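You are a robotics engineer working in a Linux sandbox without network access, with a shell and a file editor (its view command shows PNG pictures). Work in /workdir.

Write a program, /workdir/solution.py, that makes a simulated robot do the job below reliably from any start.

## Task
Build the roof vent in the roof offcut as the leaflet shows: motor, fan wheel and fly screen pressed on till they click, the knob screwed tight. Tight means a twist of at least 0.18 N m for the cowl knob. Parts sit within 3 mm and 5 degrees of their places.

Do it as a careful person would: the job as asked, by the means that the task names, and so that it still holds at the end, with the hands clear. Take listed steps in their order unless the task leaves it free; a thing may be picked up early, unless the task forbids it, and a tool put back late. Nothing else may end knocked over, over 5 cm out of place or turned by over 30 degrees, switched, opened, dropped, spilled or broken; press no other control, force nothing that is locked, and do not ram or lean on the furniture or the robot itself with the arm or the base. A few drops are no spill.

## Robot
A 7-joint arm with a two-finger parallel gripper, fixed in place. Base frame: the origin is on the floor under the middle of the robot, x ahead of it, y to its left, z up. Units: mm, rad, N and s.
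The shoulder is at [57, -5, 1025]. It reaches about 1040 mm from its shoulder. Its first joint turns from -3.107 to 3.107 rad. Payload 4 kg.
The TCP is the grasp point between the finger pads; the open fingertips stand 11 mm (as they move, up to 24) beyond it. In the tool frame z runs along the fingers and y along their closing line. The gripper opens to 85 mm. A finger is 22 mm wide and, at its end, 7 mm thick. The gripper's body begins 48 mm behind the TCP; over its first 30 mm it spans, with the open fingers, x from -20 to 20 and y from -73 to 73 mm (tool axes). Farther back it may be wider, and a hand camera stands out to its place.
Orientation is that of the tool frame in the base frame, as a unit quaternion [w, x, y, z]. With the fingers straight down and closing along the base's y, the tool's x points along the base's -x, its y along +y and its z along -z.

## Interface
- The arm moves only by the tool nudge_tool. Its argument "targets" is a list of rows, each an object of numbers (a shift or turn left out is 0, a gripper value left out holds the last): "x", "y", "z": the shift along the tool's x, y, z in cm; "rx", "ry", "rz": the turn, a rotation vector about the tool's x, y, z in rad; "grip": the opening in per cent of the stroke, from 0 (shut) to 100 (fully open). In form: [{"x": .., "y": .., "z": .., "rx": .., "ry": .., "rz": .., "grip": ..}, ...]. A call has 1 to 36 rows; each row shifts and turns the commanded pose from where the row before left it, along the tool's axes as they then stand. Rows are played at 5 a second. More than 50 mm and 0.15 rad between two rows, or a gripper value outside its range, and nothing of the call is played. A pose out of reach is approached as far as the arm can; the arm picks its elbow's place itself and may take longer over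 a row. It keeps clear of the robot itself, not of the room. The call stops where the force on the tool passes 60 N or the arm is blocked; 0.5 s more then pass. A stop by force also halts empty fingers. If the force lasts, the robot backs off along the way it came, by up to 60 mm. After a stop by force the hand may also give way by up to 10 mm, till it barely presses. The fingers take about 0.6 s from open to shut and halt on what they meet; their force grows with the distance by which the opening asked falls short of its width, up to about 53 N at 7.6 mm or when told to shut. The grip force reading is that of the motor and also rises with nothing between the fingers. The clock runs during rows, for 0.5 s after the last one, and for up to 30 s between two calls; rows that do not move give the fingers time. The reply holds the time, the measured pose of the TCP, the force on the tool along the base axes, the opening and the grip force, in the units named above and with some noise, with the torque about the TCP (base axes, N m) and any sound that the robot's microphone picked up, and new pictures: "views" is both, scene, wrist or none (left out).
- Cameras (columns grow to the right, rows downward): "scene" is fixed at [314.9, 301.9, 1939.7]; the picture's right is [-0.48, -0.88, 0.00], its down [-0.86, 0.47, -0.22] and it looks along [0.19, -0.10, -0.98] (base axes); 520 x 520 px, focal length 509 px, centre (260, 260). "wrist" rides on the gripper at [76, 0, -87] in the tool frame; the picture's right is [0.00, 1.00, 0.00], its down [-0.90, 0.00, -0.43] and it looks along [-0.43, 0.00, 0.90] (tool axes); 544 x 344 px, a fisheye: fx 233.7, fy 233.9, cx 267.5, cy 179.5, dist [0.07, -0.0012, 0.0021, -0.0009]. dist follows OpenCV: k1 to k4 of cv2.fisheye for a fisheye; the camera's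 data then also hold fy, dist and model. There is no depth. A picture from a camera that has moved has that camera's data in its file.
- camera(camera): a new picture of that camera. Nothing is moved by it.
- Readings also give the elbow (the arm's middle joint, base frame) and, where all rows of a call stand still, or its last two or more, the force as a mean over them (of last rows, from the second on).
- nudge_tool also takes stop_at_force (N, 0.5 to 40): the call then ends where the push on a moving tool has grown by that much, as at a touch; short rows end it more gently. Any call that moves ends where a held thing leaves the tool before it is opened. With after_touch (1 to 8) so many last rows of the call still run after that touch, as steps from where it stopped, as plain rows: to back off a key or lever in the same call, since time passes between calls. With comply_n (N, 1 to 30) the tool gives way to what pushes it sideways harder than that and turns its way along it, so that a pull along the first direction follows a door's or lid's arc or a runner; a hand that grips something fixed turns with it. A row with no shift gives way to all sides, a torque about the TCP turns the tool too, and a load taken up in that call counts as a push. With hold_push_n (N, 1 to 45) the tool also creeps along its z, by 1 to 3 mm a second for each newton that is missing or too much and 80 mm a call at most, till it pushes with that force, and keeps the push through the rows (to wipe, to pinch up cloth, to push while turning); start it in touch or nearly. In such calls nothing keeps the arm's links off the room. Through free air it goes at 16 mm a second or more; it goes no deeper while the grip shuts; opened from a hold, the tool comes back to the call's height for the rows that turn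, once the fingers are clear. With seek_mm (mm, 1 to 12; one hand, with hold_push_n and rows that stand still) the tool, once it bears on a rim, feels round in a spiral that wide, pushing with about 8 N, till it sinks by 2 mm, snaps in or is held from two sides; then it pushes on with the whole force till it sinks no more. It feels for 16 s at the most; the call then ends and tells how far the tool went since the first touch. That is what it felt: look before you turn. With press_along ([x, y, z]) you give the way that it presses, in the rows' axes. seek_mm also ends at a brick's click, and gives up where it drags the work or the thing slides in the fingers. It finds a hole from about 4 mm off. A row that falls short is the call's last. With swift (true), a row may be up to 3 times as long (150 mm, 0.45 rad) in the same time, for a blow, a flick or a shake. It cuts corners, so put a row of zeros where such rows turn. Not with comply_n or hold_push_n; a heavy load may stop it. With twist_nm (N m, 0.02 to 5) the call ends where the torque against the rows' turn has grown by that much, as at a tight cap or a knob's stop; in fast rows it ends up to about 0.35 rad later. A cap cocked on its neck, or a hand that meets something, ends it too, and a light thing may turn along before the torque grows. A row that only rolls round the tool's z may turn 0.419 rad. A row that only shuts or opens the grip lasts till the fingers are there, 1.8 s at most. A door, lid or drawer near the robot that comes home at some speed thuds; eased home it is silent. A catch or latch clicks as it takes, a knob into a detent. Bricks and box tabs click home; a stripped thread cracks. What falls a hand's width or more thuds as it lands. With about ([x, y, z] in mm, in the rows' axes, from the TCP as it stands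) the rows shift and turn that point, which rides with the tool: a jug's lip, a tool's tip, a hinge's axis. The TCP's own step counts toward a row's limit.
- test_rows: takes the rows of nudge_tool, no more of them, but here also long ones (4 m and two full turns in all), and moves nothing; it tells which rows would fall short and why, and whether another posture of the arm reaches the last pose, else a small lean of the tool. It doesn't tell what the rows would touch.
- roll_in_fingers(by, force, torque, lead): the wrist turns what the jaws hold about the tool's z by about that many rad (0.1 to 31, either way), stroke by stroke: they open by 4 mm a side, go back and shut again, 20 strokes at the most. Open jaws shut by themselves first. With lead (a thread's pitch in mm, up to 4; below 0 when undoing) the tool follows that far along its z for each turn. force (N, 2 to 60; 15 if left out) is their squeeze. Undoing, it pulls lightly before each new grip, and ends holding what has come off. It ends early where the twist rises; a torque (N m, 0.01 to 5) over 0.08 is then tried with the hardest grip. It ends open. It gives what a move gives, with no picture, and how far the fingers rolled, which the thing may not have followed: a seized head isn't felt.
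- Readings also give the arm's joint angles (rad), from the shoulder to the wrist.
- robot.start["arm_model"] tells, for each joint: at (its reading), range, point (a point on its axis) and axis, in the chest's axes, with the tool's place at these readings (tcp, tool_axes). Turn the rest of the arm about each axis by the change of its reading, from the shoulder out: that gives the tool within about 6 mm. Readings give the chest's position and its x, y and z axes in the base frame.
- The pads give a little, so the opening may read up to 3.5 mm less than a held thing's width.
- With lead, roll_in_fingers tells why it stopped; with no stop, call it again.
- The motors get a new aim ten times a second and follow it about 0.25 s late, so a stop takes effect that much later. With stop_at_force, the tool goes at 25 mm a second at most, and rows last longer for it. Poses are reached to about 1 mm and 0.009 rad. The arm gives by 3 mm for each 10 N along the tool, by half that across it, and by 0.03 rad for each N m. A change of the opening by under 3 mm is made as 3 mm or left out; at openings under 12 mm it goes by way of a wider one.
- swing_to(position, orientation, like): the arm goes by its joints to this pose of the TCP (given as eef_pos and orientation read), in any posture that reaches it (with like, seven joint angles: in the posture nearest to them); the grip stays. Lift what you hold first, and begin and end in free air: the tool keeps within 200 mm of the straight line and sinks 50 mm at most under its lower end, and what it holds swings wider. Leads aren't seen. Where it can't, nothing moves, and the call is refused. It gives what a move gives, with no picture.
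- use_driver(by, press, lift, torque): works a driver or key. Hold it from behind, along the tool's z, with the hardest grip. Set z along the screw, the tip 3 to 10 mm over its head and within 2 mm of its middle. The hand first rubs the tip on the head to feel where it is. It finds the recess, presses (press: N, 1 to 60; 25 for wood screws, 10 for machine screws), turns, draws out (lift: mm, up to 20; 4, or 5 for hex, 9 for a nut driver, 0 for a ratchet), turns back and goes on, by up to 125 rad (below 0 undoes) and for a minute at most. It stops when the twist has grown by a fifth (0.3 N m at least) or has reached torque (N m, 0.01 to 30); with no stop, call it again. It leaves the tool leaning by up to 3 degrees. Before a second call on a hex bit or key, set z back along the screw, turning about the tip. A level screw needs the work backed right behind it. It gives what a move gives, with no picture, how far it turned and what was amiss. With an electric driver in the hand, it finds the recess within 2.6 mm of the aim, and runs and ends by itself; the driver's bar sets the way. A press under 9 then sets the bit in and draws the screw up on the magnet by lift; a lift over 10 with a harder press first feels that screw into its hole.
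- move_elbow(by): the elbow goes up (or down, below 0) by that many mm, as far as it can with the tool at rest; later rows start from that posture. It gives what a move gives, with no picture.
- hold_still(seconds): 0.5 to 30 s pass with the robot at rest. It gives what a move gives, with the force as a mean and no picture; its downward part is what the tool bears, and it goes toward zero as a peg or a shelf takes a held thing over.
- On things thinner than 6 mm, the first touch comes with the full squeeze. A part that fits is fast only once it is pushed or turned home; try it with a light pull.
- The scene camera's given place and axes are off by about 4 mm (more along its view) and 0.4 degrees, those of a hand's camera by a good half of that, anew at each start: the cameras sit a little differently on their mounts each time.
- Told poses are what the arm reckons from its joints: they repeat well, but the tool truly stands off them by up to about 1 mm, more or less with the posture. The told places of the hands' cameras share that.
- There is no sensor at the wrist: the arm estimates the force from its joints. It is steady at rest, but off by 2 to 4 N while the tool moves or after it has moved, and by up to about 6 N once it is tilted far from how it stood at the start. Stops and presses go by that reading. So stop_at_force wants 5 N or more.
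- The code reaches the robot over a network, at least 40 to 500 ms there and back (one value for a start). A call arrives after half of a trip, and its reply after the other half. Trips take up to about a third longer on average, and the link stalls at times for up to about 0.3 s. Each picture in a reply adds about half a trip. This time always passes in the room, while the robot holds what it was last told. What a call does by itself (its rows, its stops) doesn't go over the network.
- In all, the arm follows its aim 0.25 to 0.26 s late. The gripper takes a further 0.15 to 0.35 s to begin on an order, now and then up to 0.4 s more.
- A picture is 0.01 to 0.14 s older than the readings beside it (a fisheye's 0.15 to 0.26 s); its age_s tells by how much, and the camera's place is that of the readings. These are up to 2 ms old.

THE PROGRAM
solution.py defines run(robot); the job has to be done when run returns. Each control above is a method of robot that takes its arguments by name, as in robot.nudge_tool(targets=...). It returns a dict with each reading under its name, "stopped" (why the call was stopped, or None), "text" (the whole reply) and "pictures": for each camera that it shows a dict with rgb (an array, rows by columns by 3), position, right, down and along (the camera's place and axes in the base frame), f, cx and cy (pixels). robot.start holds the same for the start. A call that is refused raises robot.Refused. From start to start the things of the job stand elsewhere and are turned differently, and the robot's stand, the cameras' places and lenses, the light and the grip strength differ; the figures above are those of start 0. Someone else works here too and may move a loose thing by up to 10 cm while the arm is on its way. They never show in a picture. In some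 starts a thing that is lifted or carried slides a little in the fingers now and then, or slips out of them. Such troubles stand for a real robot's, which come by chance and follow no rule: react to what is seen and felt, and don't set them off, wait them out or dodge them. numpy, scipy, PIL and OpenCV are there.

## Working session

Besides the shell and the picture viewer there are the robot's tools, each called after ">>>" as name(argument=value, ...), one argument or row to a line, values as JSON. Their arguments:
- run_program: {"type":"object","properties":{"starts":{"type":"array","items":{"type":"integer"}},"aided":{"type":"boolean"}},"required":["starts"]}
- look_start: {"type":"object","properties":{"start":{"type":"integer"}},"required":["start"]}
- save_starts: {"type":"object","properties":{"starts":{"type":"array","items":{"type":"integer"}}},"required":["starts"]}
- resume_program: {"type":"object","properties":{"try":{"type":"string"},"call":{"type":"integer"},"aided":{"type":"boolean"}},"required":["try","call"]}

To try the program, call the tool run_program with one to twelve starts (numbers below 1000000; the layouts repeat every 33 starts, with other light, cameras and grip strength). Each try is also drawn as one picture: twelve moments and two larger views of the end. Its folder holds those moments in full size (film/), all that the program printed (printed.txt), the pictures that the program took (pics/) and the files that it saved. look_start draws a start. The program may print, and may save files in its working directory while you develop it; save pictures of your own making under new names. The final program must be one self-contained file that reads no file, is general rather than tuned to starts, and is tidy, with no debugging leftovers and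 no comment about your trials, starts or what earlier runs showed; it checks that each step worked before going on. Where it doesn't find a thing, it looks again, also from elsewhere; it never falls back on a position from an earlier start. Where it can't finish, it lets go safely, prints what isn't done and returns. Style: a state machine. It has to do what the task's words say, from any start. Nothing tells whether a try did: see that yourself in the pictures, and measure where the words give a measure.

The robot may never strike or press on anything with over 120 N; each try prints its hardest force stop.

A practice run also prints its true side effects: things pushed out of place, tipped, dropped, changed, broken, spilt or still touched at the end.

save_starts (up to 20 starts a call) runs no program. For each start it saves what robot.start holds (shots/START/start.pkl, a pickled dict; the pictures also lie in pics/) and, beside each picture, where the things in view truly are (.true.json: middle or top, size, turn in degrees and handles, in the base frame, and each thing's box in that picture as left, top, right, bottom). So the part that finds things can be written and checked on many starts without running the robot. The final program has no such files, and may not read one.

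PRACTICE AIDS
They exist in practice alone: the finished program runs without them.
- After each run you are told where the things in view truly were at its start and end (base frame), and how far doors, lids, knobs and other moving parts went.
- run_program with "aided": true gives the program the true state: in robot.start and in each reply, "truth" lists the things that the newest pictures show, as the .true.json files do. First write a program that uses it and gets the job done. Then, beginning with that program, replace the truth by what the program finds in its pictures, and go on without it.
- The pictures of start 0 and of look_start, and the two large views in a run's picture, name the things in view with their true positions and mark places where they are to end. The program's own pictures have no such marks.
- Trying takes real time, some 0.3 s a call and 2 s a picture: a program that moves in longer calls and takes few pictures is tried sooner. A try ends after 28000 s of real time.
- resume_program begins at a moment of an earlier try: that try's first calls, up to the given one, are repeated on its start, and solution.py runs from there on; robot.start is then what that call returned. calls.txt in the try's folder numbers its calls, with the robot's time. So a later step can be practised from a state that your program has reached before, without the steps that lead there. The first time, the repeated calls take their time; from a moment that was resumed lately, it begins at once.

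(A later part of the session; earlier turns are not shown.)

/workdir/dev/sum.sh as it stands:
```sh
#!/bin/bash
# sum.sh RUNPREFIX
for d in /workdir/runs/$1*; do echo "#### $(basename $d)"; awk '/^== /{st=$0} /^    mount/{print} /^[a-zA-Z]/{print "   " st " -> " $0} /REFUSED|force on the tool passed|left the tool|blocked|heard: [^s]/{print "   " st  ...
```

```bash
cd /workdir; dev/sum.sh 024 260 | head -220
```

```text
#### 024_start112
    mount [-1.38  2.73 -4.32] [-4.73  0.03 -6.51] level 849.6545375266804
   == align square seal t81 call 36 -> INJECT square seal at row 1 of 2
   == align square seal t81 call 36 -> square seal: it slipped out of the fingers
   == locate square seal t87 call 41 -> FOUND v015 NEXT_PART c[564.5 250.  893.4] yaw 0.2 tilt 0.0 | true [565.0, 250.0, 894.0] yaw -180.0 tilt 0 err [-0.5  0.  -0.6]
   == reach fan motor t156 call 76 -> fan motor: it has been moved
   == approach fan motor t161 call 78 -> fan motor: it is not where it was
   == locate fan motor t165 call 81 -> FOUND v028 APPROACH c[428.9 159.3 863.7] yaw 13.9 tilt 90.0 | true [429.0, 159.0, 864.0] yaw -76.0 tilt 90 err [-0.1  0.3 -0.3]
   == carry fan motor t320 call 156 -> INJECT fan motor at row 3 of 12
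   == carry fan motor t320 call 156 -> fan motor: it slipped out of the fingers
   == locate fan motor t327 call 160 -> FOUND v050 APPROACH c[458.7 372.1 871.2] yaw -0.5 tilt 4.7 | true [459.0, 373.0, 871.0] yaw -69.0 tilt 0 err [-0.3 -0.9  0.2]
   == carry fan wheel t445 call 222 -> INJECT fan wheel at row 8 of 10
   == carry fan wheel t445 call 222 -> fan wheel: it slipped out of the fingers
   == locate fan wheel t452 call 226 -> FOUND v065 APPROACH c[553.5 240.4 936.4] yaw 16.4 tilt 12.2 | true [553.0, 240.0, 936.0] yaw -103.0 tilt 12 err [0.5 0.4 0.4]
   == press fly screen t564 call 299 :: [310] t577 nudge 4  p[563.7, 249.2, 978.1] F[1.2, -2.5, -0.7] gap 35.2 q[0.3, 0.7, -0.4, 1.1, 0.2, 1.4, -0.2] stopped in row 4: the held thing left the tool; the commanded pose is now the measured one ['stopped in row 4:
   == carry vent cowl t600 call 327 -> INJECT vent cowl at row 6 of 14
   == carry vent cowl t600 call 327 -> vent cowl: it slipped out of the fingers
   == locate vent cowl t607 call 331 -> FOUND v088 APPROACH c[565.8 102.2 897.1] yaw -0.0 tilt 21.5 | true [566.0, 102.0, 897.0] yaw 165.0 tilt 21 err [-0.2  0.2  0.1]
   == carry cowl knob t678 call 373 -> INJECT cowl knob at row 16 of 21
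   == carry cowl knob t678 call 373 -> cowl knob: it slipped out of the fingers
   == locate cowl knob t688 call 377 -> cowl knob: it does not lie where it was looked for
   == locate cowl knob t688 call 377 -> FOUND v102 SEARCH nothing | true ([492.0, -219.0, 866.0], 90)
   == search cowl knob t700 call 384 -> FOUND v104 LOCATE c[ 480.5 -215.   865.8] yaw 28.5 tilt 90.0 | true [492.0, -219.0, 866.0] yaw -61.0 tilt 90 err [-11.5   4.   -0.2]
   == locate cowl knob t736 call 388 -> FOUND v107 APPROACH c[ 492.4 -218.5  865.8] yaw 28.3 tilt 90.0 | true [492.0, -219.0, 866.0] yaw -61.0 tilt 90 err [ 0.4  0.5 -0.2]
   == finish cowl knob t989 call 494 -> The vent is built.
   == finish cowl knob t989 call 494 -> END t 993.3 calls 496 pictures 119
#### 024_start113
    mount [ 0.7  -0.04 -0.16] [-2.57  0.9  -2.02] level 850.0636304495684
   == carry vent body t112 call 59 -> INJECT vent body at row 9 of 13
   == carry vent body t112 call 59 -> vent body: it slipped out of the fingers
   == locate vent body t119 call 63 -> FOUND v021 APPROACH c[695.1 163.5 920.7] yaw 21.6 tilt 5.4 | true [696.0, 163.0, 921.0] yaw -68.0 tilt 5 err [-0.9  0.5 -0.3]
   == set_down vent body t176 call 88 -> vent body: it did not go down onto its seat
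   == set_down vent body t203 call 97 -> vent body: it did not go down onto its seat
   == locate vent body t236 call 106 -> FOUND v032 APPROACH c[701.2 303.9 875.9] yaw 90.6 tilt 0.0 | true [702.0, 304.0, 876.0] yaw -89.0 tilt 0 err [-0.8 -0.1 -0.1]
   == set_down vent body t291 call 130 -> vent body: it did not go down onto its seat
   == set_down vent body t319 call 139 -> vent body: it did not go down onto its seat
   == set_down vent body t349 call 150 -> vent body: it did not go down onto its seat
   == locate vent body t382 call 159 -> FOUND v045 APPROACH c[701.5 303.9 875.9] yaw 89.5 tilt 0.0 | true [702.0, 304.0, 876.0] yaw -90.0 tilt 0 err [-0.5 -0.1 -0.1]
   == set_down vent body t445 call 185 -> vent body: it did not go down onto its seat
   == set_down vent body t473 call 194 -> vent body: it did not go down onto its seat
   == set_down vent body t500 call 203 -> vent body: it did not go down onto its seat
   == locate vent body t533 call 212 -> FOUND v058 APPROACH c[700.8 304.8 875.9] yaw -0.0 tilt 0.0 | true [701.0, 305.0, 876.0] yaw -90.0 tilt 0 err [-0.2 -0.2 -0.1]
   == set_down vent body t592 call 237 -> vent body: it did not go down onto its seat
   == set_down vent body t620 call 246 -> vent body: it did not go down onto its seat
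   == set_down vent body t649 call 256 -> vent body: it did not go down onto its seat
   == locate vent body t682 call 265 -> FOUND v071 APPROACH c[701.2 302.9 875.9] yaw -0.1 tilt 0.0 | true [702.0, 303.0, 876.0] yaw -90.0 tilt 0 err [-0.8 -0.1 -0.1]
   == set_down vent body t738 call 291 -> vent body: it did not go down onto its seat
   == set_down vent body t768 call 302 -> vent body: it did not go down onto its seat
   == set_down vent body t798 call 313 -> vent body: it did not go down onto its seat
   == locate vent body t832 call 322 -> FOUND v084 APPROACH c[701.9 303.7 875.9] yaw -0.2 tilt 0.0 | true [702.0, 304.0, 876.0] yaw -90.0 tilt 0 err [-0.1 -0.3 -0.1]
   == set_down vent body t887 call 347 -> vent body: it did not go down onto its seat
   == put_aside vent body t911 call 352 -> Not done (it did not go down onto its seat): vent body, fan motor, fan wheel, fly screen, vent cowl, cowl knob.
   == put_aside vent body t911 call 352 -> END t 923.6 calls 358 pictures 90
#### 024_start114
    mount [ 1.39 -0.69  0.33] [-0.95 -0.77 -3.1 ] level 850.460892449018
   == inspect square seal t113 call 47 -> square seal: it is not in its place
   == locate square seal t118 call 50 -> square seal: it does not lie where it was looked for
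   == locate square seal t118 call 50 -> FOUND v018 SEARCH nothing | true ([717.0, 151.0, 894.0], 0)
   == search square seal t131 call 57 -> square seal: it was not found on the bench
   == search square seal t131 call 57 -> FOUND v024 LOCATE nothing | true ([717.0, 151.0, 894.0], 0)
   == locate square seal t161 call 67 -> square seal: it does not lie where it was looked for
   == locate square seal t161 call 67 -> FOUND v027 SEARCH nothing | true ([717.0, 151.0, 894.0], 0)
   == search square seal t176 call 74 -> square seal: it was not found on the bench
   == search square seal t176 call 74 -> FOUND v033 LOCATE nothing | true ([717.0, 151.0, 894.0], 0)
   == locate square seal t205 call 84 -> square seal: it does not lie where it was looked for
   == locate square seal t205 call 84 -> FOUND v036 SEARCH nothing | true ([717.0, 151.0, 894.0], 0)
   == search square seal t220 call 91 -> square seal: it was not found on the bench
   == search square seal t220 call 91 -> FOUND v042 LOCATE nothing | true ([717.0, 151.0, 894.0], 0)
   == locate square seal t248 call 101 -> FOUND v045 APPROACH c[717.3 151.2 894.2] yaw -0.0 tilt 0.0 | true [717.0, 151.0, 894.0] yaw 0.0 tilt 0 err [0.3 0.2 0.2]
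   == carry fan motor t448 call 210 -> INJECT fan motor at row 7 of 11
   == carry fan motor t448 call 210 -> fan motor: it slipped out of the fingers
   == locate fan motor t456 call 214 -> FOUND v077 APPROACH c[716.  153.  910.1] yaw 0.7 tilt 37.5 | true [549.0, 141.0, 864.0] yaw -88.0 tilt 90 err [167.   12.   46.1]
   == reach fan motor t505 call 224 -> fan motor: it has been moved
   == approach fan motor t508 call 226 -> fan motor: it is not where it was
   == locate fan motor t512 call 229 -> FOUND v083 APPROACH c[718.3 152.8 911.8] yaw -0.3 tilt 44.1 | true [549.0, 141.0, 864.0] yaw -88.0 tilt 90 err [169.3  11.8  47.8]
   == approach fan motor t525 call 236 -> fan motor: it is not where it was
   == locate fan motor t560 call 239 -> FOUND v087 APPROACH c[717.7 146.2 911.5] yaw -0.2 tilt 37.6 | true [549.0, 141.0, 864.0] yaw -88.0 tilt 90 err [168.7   5.2  47.5]
   == reach fan motor t608 call 249 -> fan motor: it has been moved
   == reach fan motor t617 call 254 -> fan motor: it has been moved
   == approach fan motor t621 call 256 -> fan motor: it is not where it was
   == locate fan motor t626 call 259 -> FOUND v095 APPROACH c[717.2 153.3 910.5] yaw 1.9 tilt 40.5 | true [549.0, 141.0, 864.0] yaw -88.0 tilt 90 err [168.2  12.3  46.5]
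   == approach fan motor t639 call 266 -> fan motor: it is not where it was
   == locate fan motor t674 call 269 -> FOUND v099 APPROACH c[717.9 152.2 909.9] yaw 0.0 tilt 46.2 | true [549.0, 141.0, 864.0] yaw -88.0 tilt 90 err [168.9  11.2  45.9]
   == approach fan motor t688 call 276 -> fan motor: it is not where it was
   == locate fan motor t721 call 279 -> FOUND v103 APPROACH c[797.4 103.3 902.6] yaw 175.4 tilt 95.8 | true [549.0, 141.0, 864.0] yaw -88.0 tilt 90 err [248.4 -37.7  38.6]
   == approach fan motor t734 call 286 -> fan motor: it is not where it was
   == locate fan motor t768 call 289 -> fan motor: it does not lie where it was looked for
   == locate fan motor t768 call 289 -> FOUND v107 SEARCH nothing | true ([549.0, 141.0, 864.0], 90)
   == search fan motor t781 call 296 -> FOUND v109 LOCATE c[546.1 141.8 864.5] yaw 2.2 tilt 90.0 | true [549.0, 141.0, 864.0] yaw -88.0 tilt 90 err [-2.9  0.8  0.5]
   == locate fan motor t810 call 300 -> FOUND v112 APPROACH c[549.4 141.4 864.5] yaw 1.9 tilt 90.0 | true [549.0, 141.0, 864.0] yaw -88.0 tilt 90 err [0.4 0.4 0.5]
   == carry fan motor t909 call 339 :: [340] t912 nudge 20  p[541.1, 142.6, 905.9] F[-0.6, 0.4, 0.4] gap 0.0 q[0.4, 0.6, 0.1, 1.5, 0.0, 1.1, -1.8] stopped in row 8: the held thing left the tool; the commanded pose is now the measured one ['stopped in row 8: th
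   == carry fan motor t909 call 339 -> fan motor: it slipped out of the fingers
   == locate fan motor t915 call 342 -> FOUND v124 APPROACH c[539.4 162.2 864.5] yaw 88.2 tilt 90.0 | true [540.0, 162.0, 864.0] yaw -2.0 tilt 90 err [-0.6  0.2  0.5]
   == carry fly screen t1114 call 458 -> INJECT fly screen at row 4 of 13
   == carry fly screen t1114 call 458 -> fly screen: it slipped out of the fingers
   == locate fly screen t1120 call 462 -> FOUND v152 APPROACH c[618.5  15.  905.7] yaw 1.4 tilt 22.9 | true [618.0, 15.0, 906.0] yaw 0.0 tilt 24 err [ 0.5  0.  -0.3]
   == press fly screen t1178 call 495 :: [509] t1194 nudge 6  p[724.2, 152.7, 979.1] F[-0.7, 0.3, -1.2] gap 35.2 q[0.2, 1.0, 0.0, 0.5, -0.0, 1.6, 0.0] stopped in row 6: the held thing left the tool; the commanded pose is now the measured one ['stopped in row 6
   == carry vent cowl t1217 call 526 -> INJECT vent cowl at row 4 of 14
   == carry vent cowl t1217 call 526 -> vent cowl: it slipped out of the fingers
   == locate vent cowl t1224 call 530 -> FOUND v167 APPROACH c[741.3 -37.4 890.3] yaw 0.0 tilt 15.4 | true [741.0, -37.0, 890.0] yaw -82.0 tilt 15 err [ 0.3 -0.4  0.3]
   == carry cowl knob t1300 call 574 -> INJECT cowl knob at row 6 of 19
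   == carry cowl knob t1300 call 574 -> cowl knob: it slipped out of the fingers
   == locate cowl knob t1308 call 578 -> FOUND v181 APPROACH c[ 750.4 -143.8  856.6] yaw 0.0 tilt 1.2 | true [750.0, -144.0, 859.0] yaw 66.0 tilt 180 err [ 0.4  0.2 -2.4]
   == screw cowl knob t1402 call 608 -> cowl knob: it is not on the stud
   == locate cowl knob t1410 call 613 -> FOUND v190 APPROACH c[839.4 156.8 864.9] yaw -1.2 tilt 44.3 | true [844.0, 158.0, 866.0] yaw 100.0 tilt 90 err [-4.6 -1.2 -1.1]
   == approach cowl knob t1426 call 620 -> cowl knob: it is not where it was
   == locate cowl knob t1462 call 623 -> FOUND v194 APPROACH c[820.8 233.5 866.6] yaw -170.5 tilt 90.0 | true [844.0, 158.0, 866.0] yaw 100.0 tilt 90 err [-23.2  75.5   0.6]
   == approach cowl knob t1478 call 630 -> cowl knob: no grasp has room and is in reach
   == locate cowl knob t1514 call 633 -> FOUND v198 APPROACH c[822.2 236.  871.9] yaw -179.3 tilt 88.3 | true [844.0, 158.0, 866.0] yaw 100.0 tilt 90 err [-21.8  78.    5.9]
   == approach cowl knob t1538 call 640 -> cowl knob: no grasp has room and is in reach
   == locate cowl knob t1576 call 643 -> FOUND v202 APPROACH c[822.6 235.3 866.6] yaw 179.4 tilt 90.0 | true [844.0, 158.0, 866.0] yaw 100.0 tilt 90 err [-21.4  77.3   0.6]
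   == approach cowl knob t1598 call 650 -> cowl knob: no grasp has room and is in reach
   == locate cowl knob t1636 call 653 -> FOUND v206 APPROACH c[823.9 236.1 866.6] yaw 179.4 tilt 90.0 | true [844.0, 158.0, 866.0] yaw 100.0 tilt 90 err [-20.1  78.1   0.6]
   == approach cowl knob t1660 call 660 -> cowl knob: it is not where it was
   == locate cowl knob t1698 call 663 -> FOUND v210 APPROACH c[820.8 233.4 874.7] yaw 179.5 tilt 84.8 | true [844.0, 158.0, 866.0] yaw 100.0 tilt 90 err [-23.2  75.4   8.7]
   == approach cowl knob t1715 call 670 -> cowl knob: it is not where it was
   == locate cowl knob t1753 call 673 -> FOUND v214 APPROACH c[821.  233.6 873.1] yaw -178.5 tilt 84.3 | true [844.0, 158.0, 866.0] yaw 100.0 tilt 90 err [-23.   75.6   7.1]
   == approach cowl knob t1769 call 680 -> cowl knob: it is not where it was
   == locate cowl knob t1807 call 683 -> FOUND v218 APPROACH c[821.6 234.  873.7] yaw 179.7 tilt 86.2 | true [844.0, 158.0, 866.0] yaw 100.0 tilt 90 err [-22.4  76.    7.7]
   == approach cowl knob t1823 call 690 -> cowl knob: no grasp has room and is in reach
   == locate cowl knob t1861 call 693 -> FOUND v222 APPROACH c[823.4 237.6 874.3] yaw -178.9 tilt 93.6 | true [844.0, 158.0, 866.0] yaw 100.0 tilt 90 err [-20.6  79.6   8.3]
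   == approach cowl knob t1884 call 700 -> cowl knob: it is not where it was
   == locate cowl knob t1922 call 703 -> FOUND v226 APPROACH c[822.7 236.1 866.6] yaw 179.1 tilt 90.0 | true [844.0, 158.0, 866.0] yaw 100.0 tilt 90 err [-21.3  78.1   0.6]
   == approach cowl knob t1939 call 710 -> cowl knob: it is not where it was
   == locate cowl knob t1976 call 713 -> FOUND v230 APPROACH c[821.3 231.4 875.5] yaw 179.7 tilt 85.3 | true [844.0, 158.0, 866.0] yaw 100.0 tilt 90 err [-22.7  73.4   9.5]
   == approach cowl knob t1993 call 720 -> cowl knob: it is not where it was
   == locate cowl knob t2030 call 723 -> FOUND v234 APPROACH c[822.  234.  874.1] yaw 179.6 tilt 88.4 | true [844.0, 158.0, 866.0] yaw 100.0 tilt 90 err [-22.   76.    8.1]
   == approach cowl knob t2047 call 730 -> cowl knob: no grasp has room and is in reach
   == locate cowl knob t2084 call 733 -> FOUND v238 APPROACH c[822.7 237.8 874.1] yaw -179.4 tilt 90.9 | true [844.0, 158.0, 866.0] yaw 100.0 tilt 90 err [-21.3  79.8   8.1]
   == approach cowl knob t2107 call 740 -> cowl knob: it is not where it was
   == locate cowl knob t2145 call 743 -> FOUND v242 APPROACH c[822.  235.3 870.4] yaw 174.9 tilt 88.8 | true [844.0, 158.0, 866.0] yaw 100.0 tilt 90 err [-22.   77.3   4.4]
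   == approach cowl knob t2162 call 750 -> cowl knob: no grasp has room and is in reach
   == give_up cowl knob t2200 call 753 -> Not done (no grasp has room and is in reach): cowl knob.
   == give_up cowl knob t2200 call 753 -> END t 2210.2 calls 755 pictures 243
#### 024_start115
    mount [-3.2   0.54  0.5 ] [1.94 0.95 2.76] level 855.3298441954795
   == reach square seal t65 call 23 -> square seal: it has been moved
   == approach square seal t68 call 25 -> square seal: it is not where it was
   == locate square seal t72 call 28 -> FOUND v013 APPROACH c[488.2 395.5 859.1] yaw 65.4 tilt 0.0 | true [487.0, 395.0, 854.0] yaw 66.0 tilt 0 err [1.2 0.5 5.1]
   == grasp square seal t109 call 43 -> square seal: the grip missed
   == locate square seal t117 call 48 -> FOUND v019 APPROACH c[486.7 395.4 859.1] yaw 65.3 tilt 0.0 | true [486.0, 396.0, 854.0] yaw 66.0 tilt 0 err [ 0.7 -0.6  5.1]
   == grasp square seal t151 call 63 -> square seal: the grip missed
   == locate square seal t157 call 67 -> FOUND v025 APPROACH c[486.7 395.5 859.1] yaw 65.3 tilt 0.0 | true [486.0, 396.0, 854.0] yaw 66.0 tilt 0 err [ 0.7 -0.5  5.1]
   == grasp square seal t191 call 82 -> square seal: the grip missed
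   == locate square seal t199 call 87 -> FOUND v031 APPROACH c[486.  395.9 859.1] yaw 65.2 tilt 0.0 | true [486.0, 396.0, 854.0] yaw 66.0 tilt 0 err [ 0.  -0.1  5.1]
   == grasp square seal t231 call 102 -> square seal: the grip missed
   == locate square seal t237 call 106 -> FOUND v037 APPROACH c[485.4 396.3 859.1] yaw 65.2 tilt 0.0 | true [485.0, 396.0, 854.0] yaw 66.0 tilt 0 err [0.4 0.3 5.1]
   == grasp square seal t272 call 121 -> square seal: the grip missed
   == locate square seal t279 call 126 -> FOUND v043 APPROACH c[485.3 396.2 859.1] yaw 65.2 tilt 0.0 | true [485.0, 396.0, 854.0] yaw 66.0 tilt 0 err [0.3 0.2 5.1]
   == grasp square seal t312 call 141 -> square seal: the grip missed
   == locate square seal t319 call 146 -> FOUND v049 APPROACH c[483.7 397.  859.1] yaw 65.1 tilt 0.0 | true [483.0, 397.0, 854.0] yaw 66.0 tilt 0 err [ 0.7 -0.   5.1]
   == grasp square seal t355 call 161 -> square seal: the grip missed
   == locate square seal t362 call 166 -> FOUND v055 APPROACH c[482.6 397.3 859.1] yaw 65.1 tilt 0.0 | true [482.0, 398.0, 854.0] yaw 66.0 tilt 0 err [ 0.6 -0.7  5.1]
   == grasp square seal t393 call 181 -> square seal: the grip missed
   == locate square seal t401 call 186 -> FOUND v061 APPROACH c[481.9 397.7 859.1] yaw 65.0 tilt 0.0 | true [482.0, 398.0, 854.0] yaw 66.0 tilt 0 err [-0.1 -0.3  5.1]
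   == grasp square seal t434 call 201 -> square seal: the grip missed
   == locate square seal t442 call 206 -> FOUND v067 APPROACH c[480.8 398.5 859.1] yaw 65.0 tilt 0.0 | true [480.0, 399.0, 854.0] yaw 66.0 tilt 0 err [ 0.8 -0.5  5.1]
   == grasp square seal t477 call 221 -> square seal: the grip missed
   == locate square seal t483 call 225 -> FOUND v073 APPROACH c[480.1 398.7 859.1] yaw 64.9 tilt 0.0 | true [480.0, 399.0, 854.0] yaw 65.0 tilt 0 err [ 0.1 -0.3  5.1]
   == grasp square seal t518 call 240 -> square seal: the grip missed
   == locate square seal t526 call 245 -> FOUND v079 APPROACH c[479.2 398.3 859.1] yaw 64.9 tilt 0.0 | true [479.0, 398.0, 854.0] yaw 65.0 tilt 0 err [0.2 0.3 5.1]
   == grasp square seal t560 call 260 -> square seal: the grip missed
   == locate square seal t568 call 265 -> FOUND v085 APPROACH c[478.  398.9 859.1] yaw 64.8 tilt 0.0 | true [478.0, 399.0, 854.0] yaw 65.0 tilt 0 err [-0.  -0.1  5.1]
   == grasp square seal t603 call 280 -> square seal: the grip missed
   == locate square seal t610 call 285 -> FOUND v091 APPROACH c[476.2 400.  859.1] yaw 64.8 tilt 0.0 | true [476.0, 400.0, 854.0] yaw 65.0 tilt 0 err [0.2 0.  5.1]
   == grasp square seal t644 call 300 -> square seal: the grip missed
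   == give_up square seal t647 call 302 -> Not done (the grip missed): square seal, vent body, fan motor, fan wheel, fly screen, vent cowl, cowl knob.
   == give_up square seal t647 call 302 -> END t 650.9 calls 304 pictures 94
#### 024_start116
    mount [1.42 1.1  2.59] [-3.14 -0.08  0.62] level 850.2638452829128
   == align vent body t125 call 58 -> INJECT vent body at row 1 of 2
   == align vent body t125 call 58 -> vent body: it slipped out of the fingers
   == locate vent body t132 call 63 -> vent body: it does not lie where it was looked for
   == locate vent body t132 call 63 -> FOUND v022 SEARCH nothing | true ([566.0, 299.0, 908.0], 0)
   == search vent body t146 call 70 -> vent body: it was not found on the bench
   == search vent body t146 call 70 -> FOUND v028 LOCATE c[776.5 566.2 876.1] yaw 94.5 tilt 0.0 | true [566.0, 299.0, 908.0] yaw -90.0 tilt 0 err [210.5 267.2 -31.9]
   == locate vent body t187 call 80 -> vent body: it does not lie where it was looked for
   == locate vent body t187 call 80 -> FOUND v031 SEARCH nothing | true ([566.0, 299.0, 908.0], 0)
   == search vent body t204 call 87 -> vent body: it was not found on the bench
   == search vent body t204 call 87 -> FOUND v037 LOCATE c[776.1 565.6 876.1] yaw 93.4 tilt 0.0 | true [566.0, 299.0, 908.0] yaw -90.0 tilt 0 err [210.1 266.6 -31.9]
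   == locate vent body t247 call 97 -> vent body: it does not lie where it was looked for
   == locate vent body t247 call 97 -> FOUND v040 SEARCH nothing | true ([566.0, 299.0, 908.0], 0)
   == search vent body t264 call 104 -> vent body: it was not found on the bench
   == search vent body t264 call 104 -> FOUND v046 LOCATE c[777.4 565.9 876.1] yaw 95.6 tilt 0.0 | true [566.0, 299.0, 908.0] yaw -90.0 tilt 0 err [211.4 266.9 -31.9]
   == locate vent body t302 call 114 -> vent body: it does not lie where it was looked for
   == locate vent body t302 call 114 -> FOUND v049 SEARCH nothing | true ([566.0, 299.0, 908.0], 0)
   == search vent body t320 call 121 -> vent body: it was not found on the bench
   == search vent body t320 call 121 -> FOUND v055 LOCATE c[777.2 566.  876.1] yaw 95.3 tilt 0.0 | true [566.0, 299.0, 908.0] yaw -90.0 tilt 0 err [211.2 267.  -31.9]
   == locate vent body t359 call 131 -> vent body: it does not lie where it was looked for
   == locate vent body t359 call 131 -> FOUND v058 SEARCH nothing | true ([566.0, 299.0, 908.0], 0)
   == search vent body t377 call 138 -> vent body: it was not found on the bench
   == search vent body t377 call 138 -> FOUND v064 LOCATE c[777.  566.  876.1] yaw 94.9 tilt 0.0 | true [566.0, 299.0, 908.0] yaw -90.0 tilt 0 err [211.  267.  -31.9]
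   == locate vent body t420 call 148 -> vent body: it does not lie where it was looked for
   == locate vent body t420 call 148 -> FOUND v067 SEARCH nothing | true ([566.0, 299.0, 908.0], 0)
   == search vent body t440 call 156 -> vent body: it was not found on the bench
   == search vent body t440 call 156 -> FOUND v073 LOCATE c[777.8 565.5 876.1] yaw 96.1 tilt 0.0 | true [566.0, 299.0, 908.0] yaw -90.0 tilt 0 err [211.8 266.5 -31.9]
   == locate vent body t484 call 166 -> vent body: it does not lie where it was looked for
   == locate vent body t484 call 166 -> FOUND v076 SEARCH nothing | true ([566.0, 299.0, 908.0], 0)
   == search vent body t502 call 173 -> vent body: it was not found on the bench
   == search vent body t502 call 173 -> FOUND v082 LOCATE c[776.4 565.8 876.1] yaw 94.0 tilt 0.0 | true [566.0, 299.0, 908.0] yaw -90.0 tilt 0 err [210.4 266.8 -31.9]
   == locate vent body t545 call 183 -> vent body: it does not lie where it was looked for
   == locate vent body t545 call 183 -> FOUND v085 GIVE_UP nothing | true ([566.0, 299.0, 908.0], 0)
   == give_up vent body t562 call 190 -> Not done (it does not lie where it was looked for): vent body, fan motor, fan wheel, fly screen, vent cowl, cowl knob.
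   == give_up vent body t562 call 190 -> END t 583.8 calls 192 pictures 85
#### 024_start117
   == calibrate  t14 call 6 -> setting up: the offcut was not seen well
    mount [0. 0. 0.] [0. 0. 0.] level 858.1311551745947
    mount [-0.51 -1.09 -4.19] [0.49 2.98 0.18] level 849.7565027134672
   == carry square seal t117 call 45 -> INJECT square seal at row 11 of 14
   == carry square seal t117 call 45 -> square seal: it slipped out of the fingers
   == locate square seal t126 call 49 -> FOUND v020 APPROACH c[647.1 192.8 893.5] yaw 0.5 tilt 0.0 | true [648.0, 193.0, 894.0] yaw 0.0 tilt 0 err [-0.9 -0.2 -0.5]
   == carry fan motor t321 call 157 -> INJECT fan motor at row 9 of 11
   == carry fan motor t321 call 157 -> fan motor: it slipped out of the fingers
   == locate fan motor t330 call 161 -> FOUND v051 APPROACH c[671.7 146.9 913.1] yaw 1.4 tilt 57.3 | true [672.0, 147.0, 913.0] yaw 137.0 tilt 61 err [-0.3 -0.1  0.1]
   == approach fan motor t343 call 168 -> fan motor: no grasp has room and is in reach
   == locate fan motor t379 call 171 -> FOUND v055 APPROACH c[670.7 146.8 912.6] yaw 0.7 tilt 45.6 | true [672.0, 147.0, 913.0] yaw 137.0 tilt 61 err [-1.3 -0.2 -0.4]
   == approach fan motor t395 call 178 -> fan motor: it is not where it was
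   == locate fan motor t430 call 181 -> FOUND v059 APPROACH c[672.1 146.7 913.9] yaw 5.1 tilt 57.5 | true [672.0, 147.0, 913.0] yaw 137.0 tilt 61 err [ 0.1 -0.3  0.9]
   == approach fan motor t445 call 188 -> fan motor: no grasp has room and is in reach
   == locate fan motor t480 call 191 -> FOUND v063 APPROACH c[672.  146.6 913.2] yaw 2.3 tilt 62.0 | true [672.0, 147.0, 913.0] yaw 137.0 tilt 61 err [ 0.  -0.4  0.2]
```

```bash
cd /workdir; cat dev/lib.py dev/show.py dev/zoom.py dev/ed.py dev/resume.py; cat /tmp/t.py; ls runs/024_start116 | head -30
```

```text
import glob,pickle,json,time,sys
for _f in sorted(glob.glob('/workdir/src/[a-z]_*.py')): exec(compile(open(_f).read(),_f,'exec'),globals())
np.set_printoptions(precision=2,suppress=True,linewidth=200)
SH=dict(seal=SEAL,body=BODY,motor=MOTOR_ON_SIDE,wheel=WHEEL,screen=SCREEN,cowl=COWL,knob=KNOB,offcut=OFFCUT,leaflet=LEAFLET)
def tdict(t):
    t=t['things'] if isinstance(t,dict) else t
    return {x['name'].split()[-1]:x for x in t or []}
def qR(q): return Rotation.from_quat([q[1],q[2],q[3],q[0]]).as_matrix()
def overlay(view,items,s=3,crop=None,text=''):
    im=cv2.resize(view.picture['rgb'][:,:,::-1],None,fx=s,fy=s,interpolation=cv2.INTER_CUBIC)
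    for sh,pose in items:
        pts,px,n=view.edges(sh,pose)
        if len(px)==0: continue
        off,ok=view.nearest_edges(px,n,1.5)
        for u,o,k in zip(px,off,ok):
            cv2.circle(im,(int((u[0]+.5)*s*16-8),int((u[1]+.5)*s*16-8)),16,(0,255,0) if k and abs(o)<1 else (0,0,255),-1,cv2.LINE_AA,4)
    if crop: im=im[int(crop[1]*s):int(crop[3]*s),int(crop[0]*s):int(crop[2]*s)].copy()
    cv2.putText(im,text,(4,14),0,0.5,(0,255,255),1)
    return im
def tile(ims,cols,out='/tmp/a.png'):
    H=max(i.shape[0] for i in ims);W=max(i.shape[1] for i in ims); cols=min(cols,len(ims))
    M=np.zeros((H*((len(ims)+cols-1)//cols),W*cols,3),np.uint8)
    for k,i in enumerate(ims): M[k//cols*H:k//cols*H+i.shape[0],k%cols*W:k%cols*W+i.shape[1]]=i
    cv2.imwrite(out,M)
SHAPES={s.name:s for s in (SEAL,BODY,MOTOR,WHEEL,SCREEN,COWL,KNOB,OFFCUT,LEAFLET)}
def load(path):
    d=pickle.load(open(path,'rb')); p=d['pic']; p['rgb']=cv2.imdecode(p['png'],1)
    d['view']=View(p,[(hand_shape(round(d['gap'])),d['pose'])],d['mount']) if p.get('model')=='fisheye' else View(p)
    return d
def crop_at(view,pt,half):
    u,v=view.project(np.asarray(pt,float)); u=np.clip(u,half,view.width-half); v=np.clip(v,half,view.height-half); return (int(u-half),int(v-half),int(u+half),int(v+half))
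"""show.py cols scale run:n[:part,part] ... : overlays of believed poses"""
exec(open('/workdir/dev/lib.py').read())
ims=[]
for a in sys.argv[3:]:
    run,n,*r=a.split(':'); d=load(f'/workdir/runs/{run}/v{int(n):03d}.pkl'); v=d['view']
    names=[k for k in d['things'] if r and any(x in k for x in r[0].split(','))]
    items=[(MOTOR_ON_SIDE if k=='fan motor' and tilt_of(d['things'][k])>1 else SHAPES[k],d['pose']@d['held'] if k==d['part'] and d['held'] is not None else d['things'][k]) for k in names]
    ims.append(overlay(v,items,float(sys.argv[2]),text=f"{a} {d['state']} {d['part']}"))
tile(ims,int(sys.argv[1]))
"""zoom.py cols half run:n[:t] ... : crops round the part, believed pose (or true place with :t)"""
exec(open('/workdir/dev/lib.py').read())
ims=[]
for a in sys.argv[3:]:
    run,n,*r=a.split(':'); d=load(f'/workdir/runs/{run}/v{int(n):03d}.pkl'); v=d['view']; k=d['part']
    pose=d['pose']@d['held'] if d['held'] is not None else d['things'][k]
    sh=MOTOR_ON_SIDE if k=='fan motor' and tilt_of(pose)>1 else SHAPES[k]; h=int(sys.argv[2])
    ims.append(overlay(v,[] if r==['n'] else [(sh,pose)],220/h,crop_at(v,apply(pose,Z*10),h),text=f"{a} {d['state']}"))
tile(ims,int(sys.argv[1]))
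def sub(path, a, b, n=1):
    s=open(path).read(); assert s.count(a)>=1,(path,a); open(path,'w').write(s.replace(a,b,n))
def method(path, name, text, indent='    '):
    """replace a def (up to the next def/class/comment line of same or lower indent)"""
    import re
    s=open(path).read(); i=s.index(f'\n{indent}def {name}(')+1
    m=re.search(r'\n\n+(?=( {0,%d})(def |class |# --|@))'%len(indent), s[i:]); j=i+m.start() if m else len(s.rstrip('\n'))
    open(path,'w').write(s[:i]+text.strip('\n')+s[j:])
G,M,V,P,A,J=['/workdir/src/'+n for n in ('a_geometry.py','b_models.py','c_vision.py','d_planning.py','e_arm.py','f_job.py')]
"""resume.py RUN CALL [extra.py] : builds solution.py to go on from the state entered after that call"""
import sys,glob,pickle,subprocess
run,call=sys.argv[1],int(sys.argv[2])
fs=sorted(glob.glob(f'/workdir/runs/{run}/s{call:04d}_*.pkl'),key=lambda f:'next_part' not in f); print(fs)
snap=pickle.load(open(fs[0],'rb'))
st=pickle.load(open('/workdir/shots/0/start.pkl','rb')) if False else None
s0=pickle.load(open('/workdir/shots/0/start.pkl','rb'))
start={'arm_model':{k:(v.tolist() if hasattr(v,'tolist') else v) for k,v in s0['arm_model'].items()}}
open('/tmp/res.py','w').write(f'''
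inf = math.inf
_SNAP = {snap!r}
_START = {start!r}
def _run(robot):
    _resume(robot, _SNAP, _START).run()
'''+(open(sys.argv[3]).read() if len(sys.argv)>3 else ''))
subprocess.run(['/workdir/dev/build.sh','/tmp/res.py'])
exec(open('/workdir/dev/lib.py').read())
ds=[load(f'runs/022_start100/v{n:03d}.pkl') for n in (12,13)]
pl=Planner(pickle.load(open('shots/0/start.pkl','rb'))); pl.level=ds[0]['level']
pl.things={k:(MOTOR_ON_SIDE if k=='fan motor' else SHAPES[k],p) for k,p in ds[0]['things'].items() if k!='square seal'}
t=time.time(); places=list(resting_places(SEAL,pl.ground,ds[0]['things']['square seal'][:3,3],110)); print(time.time()-t,len(places),sum(len(p[1]) for p in places))
for sc,f in locate([d['view'] for d in ds],SEAL,places): print(round(sc,2),f.support,f.count,f.pose[:3,3],tilt_of(f.pose),math.degrees(yaw_of(f.pose)))
print(time.time()-t)
calls.txt
film
film.png
log.txt
pics
printed.txt
s0000_unwind.pkl
s0003_survey.pkl
s0006_calibrate.pkl
s0022_approach.pkl
s0022_next_part.pkl
s0025_reach.pkl
s0030_grasp.pkl
s0034_carry.pkl
s0035_align.pkl
s0039_set_down.pkl
s0042_inspect.pkl
s0045_approach.pkl
s0045_next_part.pkl
s0048_reach.pkl
s0053_grasp.pkl
s0057_carry.pkl
s0058_align.pkl
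s0061_slipped.pkl
s0063_locate.pkl
s0070_search.pkl
s0080_locate.pkl
s0087_search.pkl
s0097_locate.pkl
s0104_search.pkl
```

```bash
cd /workdir; sed -n '1,/== next_part/p' runs/024_start115/log.txt | cut -c1-230 | tail -45
```

```text
== unwind  t0 call 0
      [1] t1 nudge 1 g85  p[353.8, 130.9, 1147.2] F[0.0, 0.0, 0.0] gap 85.3 q[0.2, 0.0, -0.2, 1.5, 0.0, 1.6, 2.7]  ['mean force: [0.0, -0.02, 0.0]']
      [2] t3 nudge 4  p[353.1, 130.7, 1159.8] F[0.6, 0.8, -0.6] gap 85.3 q[0.2, 0.0, -0.2, 1.5, 0.0, 1.6, 2.7]  ['mean force: [0.4, 1.02, -0.18]']
      [3] t11 swing   p[562.2, 224.2, 1160.1] F[1.1, 1.4, 0.6] gap 85.3 q[0.4, 0.2, -0.0, 1.4, 0.0, 1.1, -0.0]  
    cpu 0.0
== survey  t11 call 3
      [4] t15 nudge 15  p[415.1, 420.4, 1160.1] F[0.3, 0.8, 2.8] gap 85.3 q[0.7, 0.2, -0.2, 1.4, 0.1, 1.1, -0.1]  ['mean force: [0.04, 0.93, 2.41]']
      [5] picture v001 scene
      [6] picture v002 wrist
    thing roof offcut c[568.5  97.5 875.1] yaw -0.1 tilt 0.0
    thing leaflet c[691.8  89.4 990.1] yaw -0.9 tilt 0.0
    thing vent cowl c[ 642.  -262.   875.6] yaw 0.0 tilt 0.0 | true [638.0, -259.0, 870.0] yaw -9.0 tilt 0 err [ 4.  -3.   5.6]
    thing fly screen c[ 439.9 -344.2  891.1] yaw 0.0 tilt 0.0 | true [436.0, -342.0, 886.0] yaw 67.0 tilt 0 err [ 3.9 -2.2  5.1]
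    thing fan wheel c[359.5  49.  866.1] yaw -3.0 tilt 0.0 | true [356.0, 51.0, 861.0] yaw -63.0 tilt 0 err [ 3.5 -2.   5.1]
    thing cowl knob c[ 407.7 -168.4  864.4] yaw 0.0 tilt 0.0 | true [404.0, -166.0, 859.0] yaw 165.0 tilt 0 err [ 3.7 -2.4  5.4]
    thing vent body c[699.4 437.9 881. ] yaw 70.3 tilt 0.0 | true [695.0, 441.0, 876.0] yaw -110.0 tilt 0 err [ 4.4 -3.1  5. ]
    thing square seal c[497.8 315.4 858.9] yaw 63.4 tilt 0.0 | true [494.0, 319.0, 854.0] yaw 63.0 tilt 0 err [ 3.8 -3.6  4.9]
    thing fan motor c[491.  -53.7 869.1] yaw 87.4 tilt 90.0 | true [487.0, -52.0, 864.0] yaw 89.0 tilt 90 err [ 4.  -1.7  5.1]
    cpu 14.5
== calibrate  t15 call 6
      [7] t35 nudge 26  p[569.0, 97.2, 1026.3] F[-0.3, 2.7, -0.2] gap 85.3 q[0.4, 0.5, 0.3, 1.2, -0.2, 1.4, -1.6]  ['mean force: [-0.07, 2.13, -0.07]']
      [8] picture v003 wrist
    fit roof offcut sup 0.98/107 c[562.4  99.1 875.1] yaw -0.3 tilt 0.0 | true [565.0, 100.0, 870.0] yaw -90.0 tilt 0 err [-2.6 -0.9  5.1]
      [9] t40 nudge 17  p[562.1, 99.1, 965.3] F[0.0, 0.2, 0.9] gap 85.3 q[0.2, 0.5, 0.1, 1.4, -0.0, 1.2, -0.5]  ['mean force: [0.15, 0.41, 0.56]']
      [10] picture v004 wrist
      [11] t43 nudge 15  p[562.1, 99.2, 1005.0] F[0.4, 0.3, 0.5] gap 85.3 q[0.1, 0.5, -0.2, 1.3, 0.1, 1.3, 0.5]  ['mean force: [0.31, 0.33, 0.54]']
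      [12] picture v005 wrist
      [13] t47 nudge 16  p[562.3, 99.3, 965.5] F[0.4, 1.2, 1.5] gap 85.3 q[-0.1, 0.6, -0.4, 1.4, 0.3, 1.2, 1.6]  ['mean force: [0.29, 1.55, 0.97]']
      [14] picture v006 wrist
    fit roof offcut sup 0.98/407 c[565.4  99.7 875.3] yaw -0.5 tilt 0.0 | true [565.0, 100.0, 870.0] yaw -90.0 tilt 0 err [ 0.4 -0.3  5.3]
      [15] t53 nudge 21  p[486.6, 100.3, 943.1] F[-0.3, 2.1, 1.1] gap 85.3 q[0.2, 0.4, -0.0, 1.7, 0.0, 1.0, -0.1]  ['mean force: [-0.33, 1.73, 0.98]']
      [16] t54 nudge 1 g0  p[486.5, 100.2, 943.0] F[-0.3, 2.1, 1.1] gap 0.0 q[0.2, 0.4, -0.0, 1.7, 0.0, 1.0, -0.1]  ['mean force: [-0.36, 2.07, 1.11]']
      [17] t56 nudge 5  p[488.4, 100.2, 928.4] F[-0.9, 1.0, 2.4] gap 0.0 q[0.2, 0.4, -0.0, 1.7, 0.0, 1.0, -0.1]  ['mean force: [-0.68, 1.01, 2.09]']
      [18] picture v007 wrist
      [19] t58 nudge 9 {'stop_at_force': 6.0} p[489.1, 100.3, 913.6] F[1.6, 0.1, 6.1] gap 0.0 q[0.2, 0.4, -0.0, 1.7, 0.0, 1.0, -0.1]  
      [20] t60 nudge 5  p[488.4, 100.2, 935.5] F[-0.6, 0.1, 2.3] gap 0.0 q[0.2, 0.4, -0.0, 1.7, 0.0, 1.0, -0.1]  ['mean force: [-0.51, 0.27, 2.35]']
    mount [-3.2   0.54  0.5 ] [1.94 0.95 2.76] level 855.3298441954795
    cpu 0.9
== next_part  t60 call 20
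```

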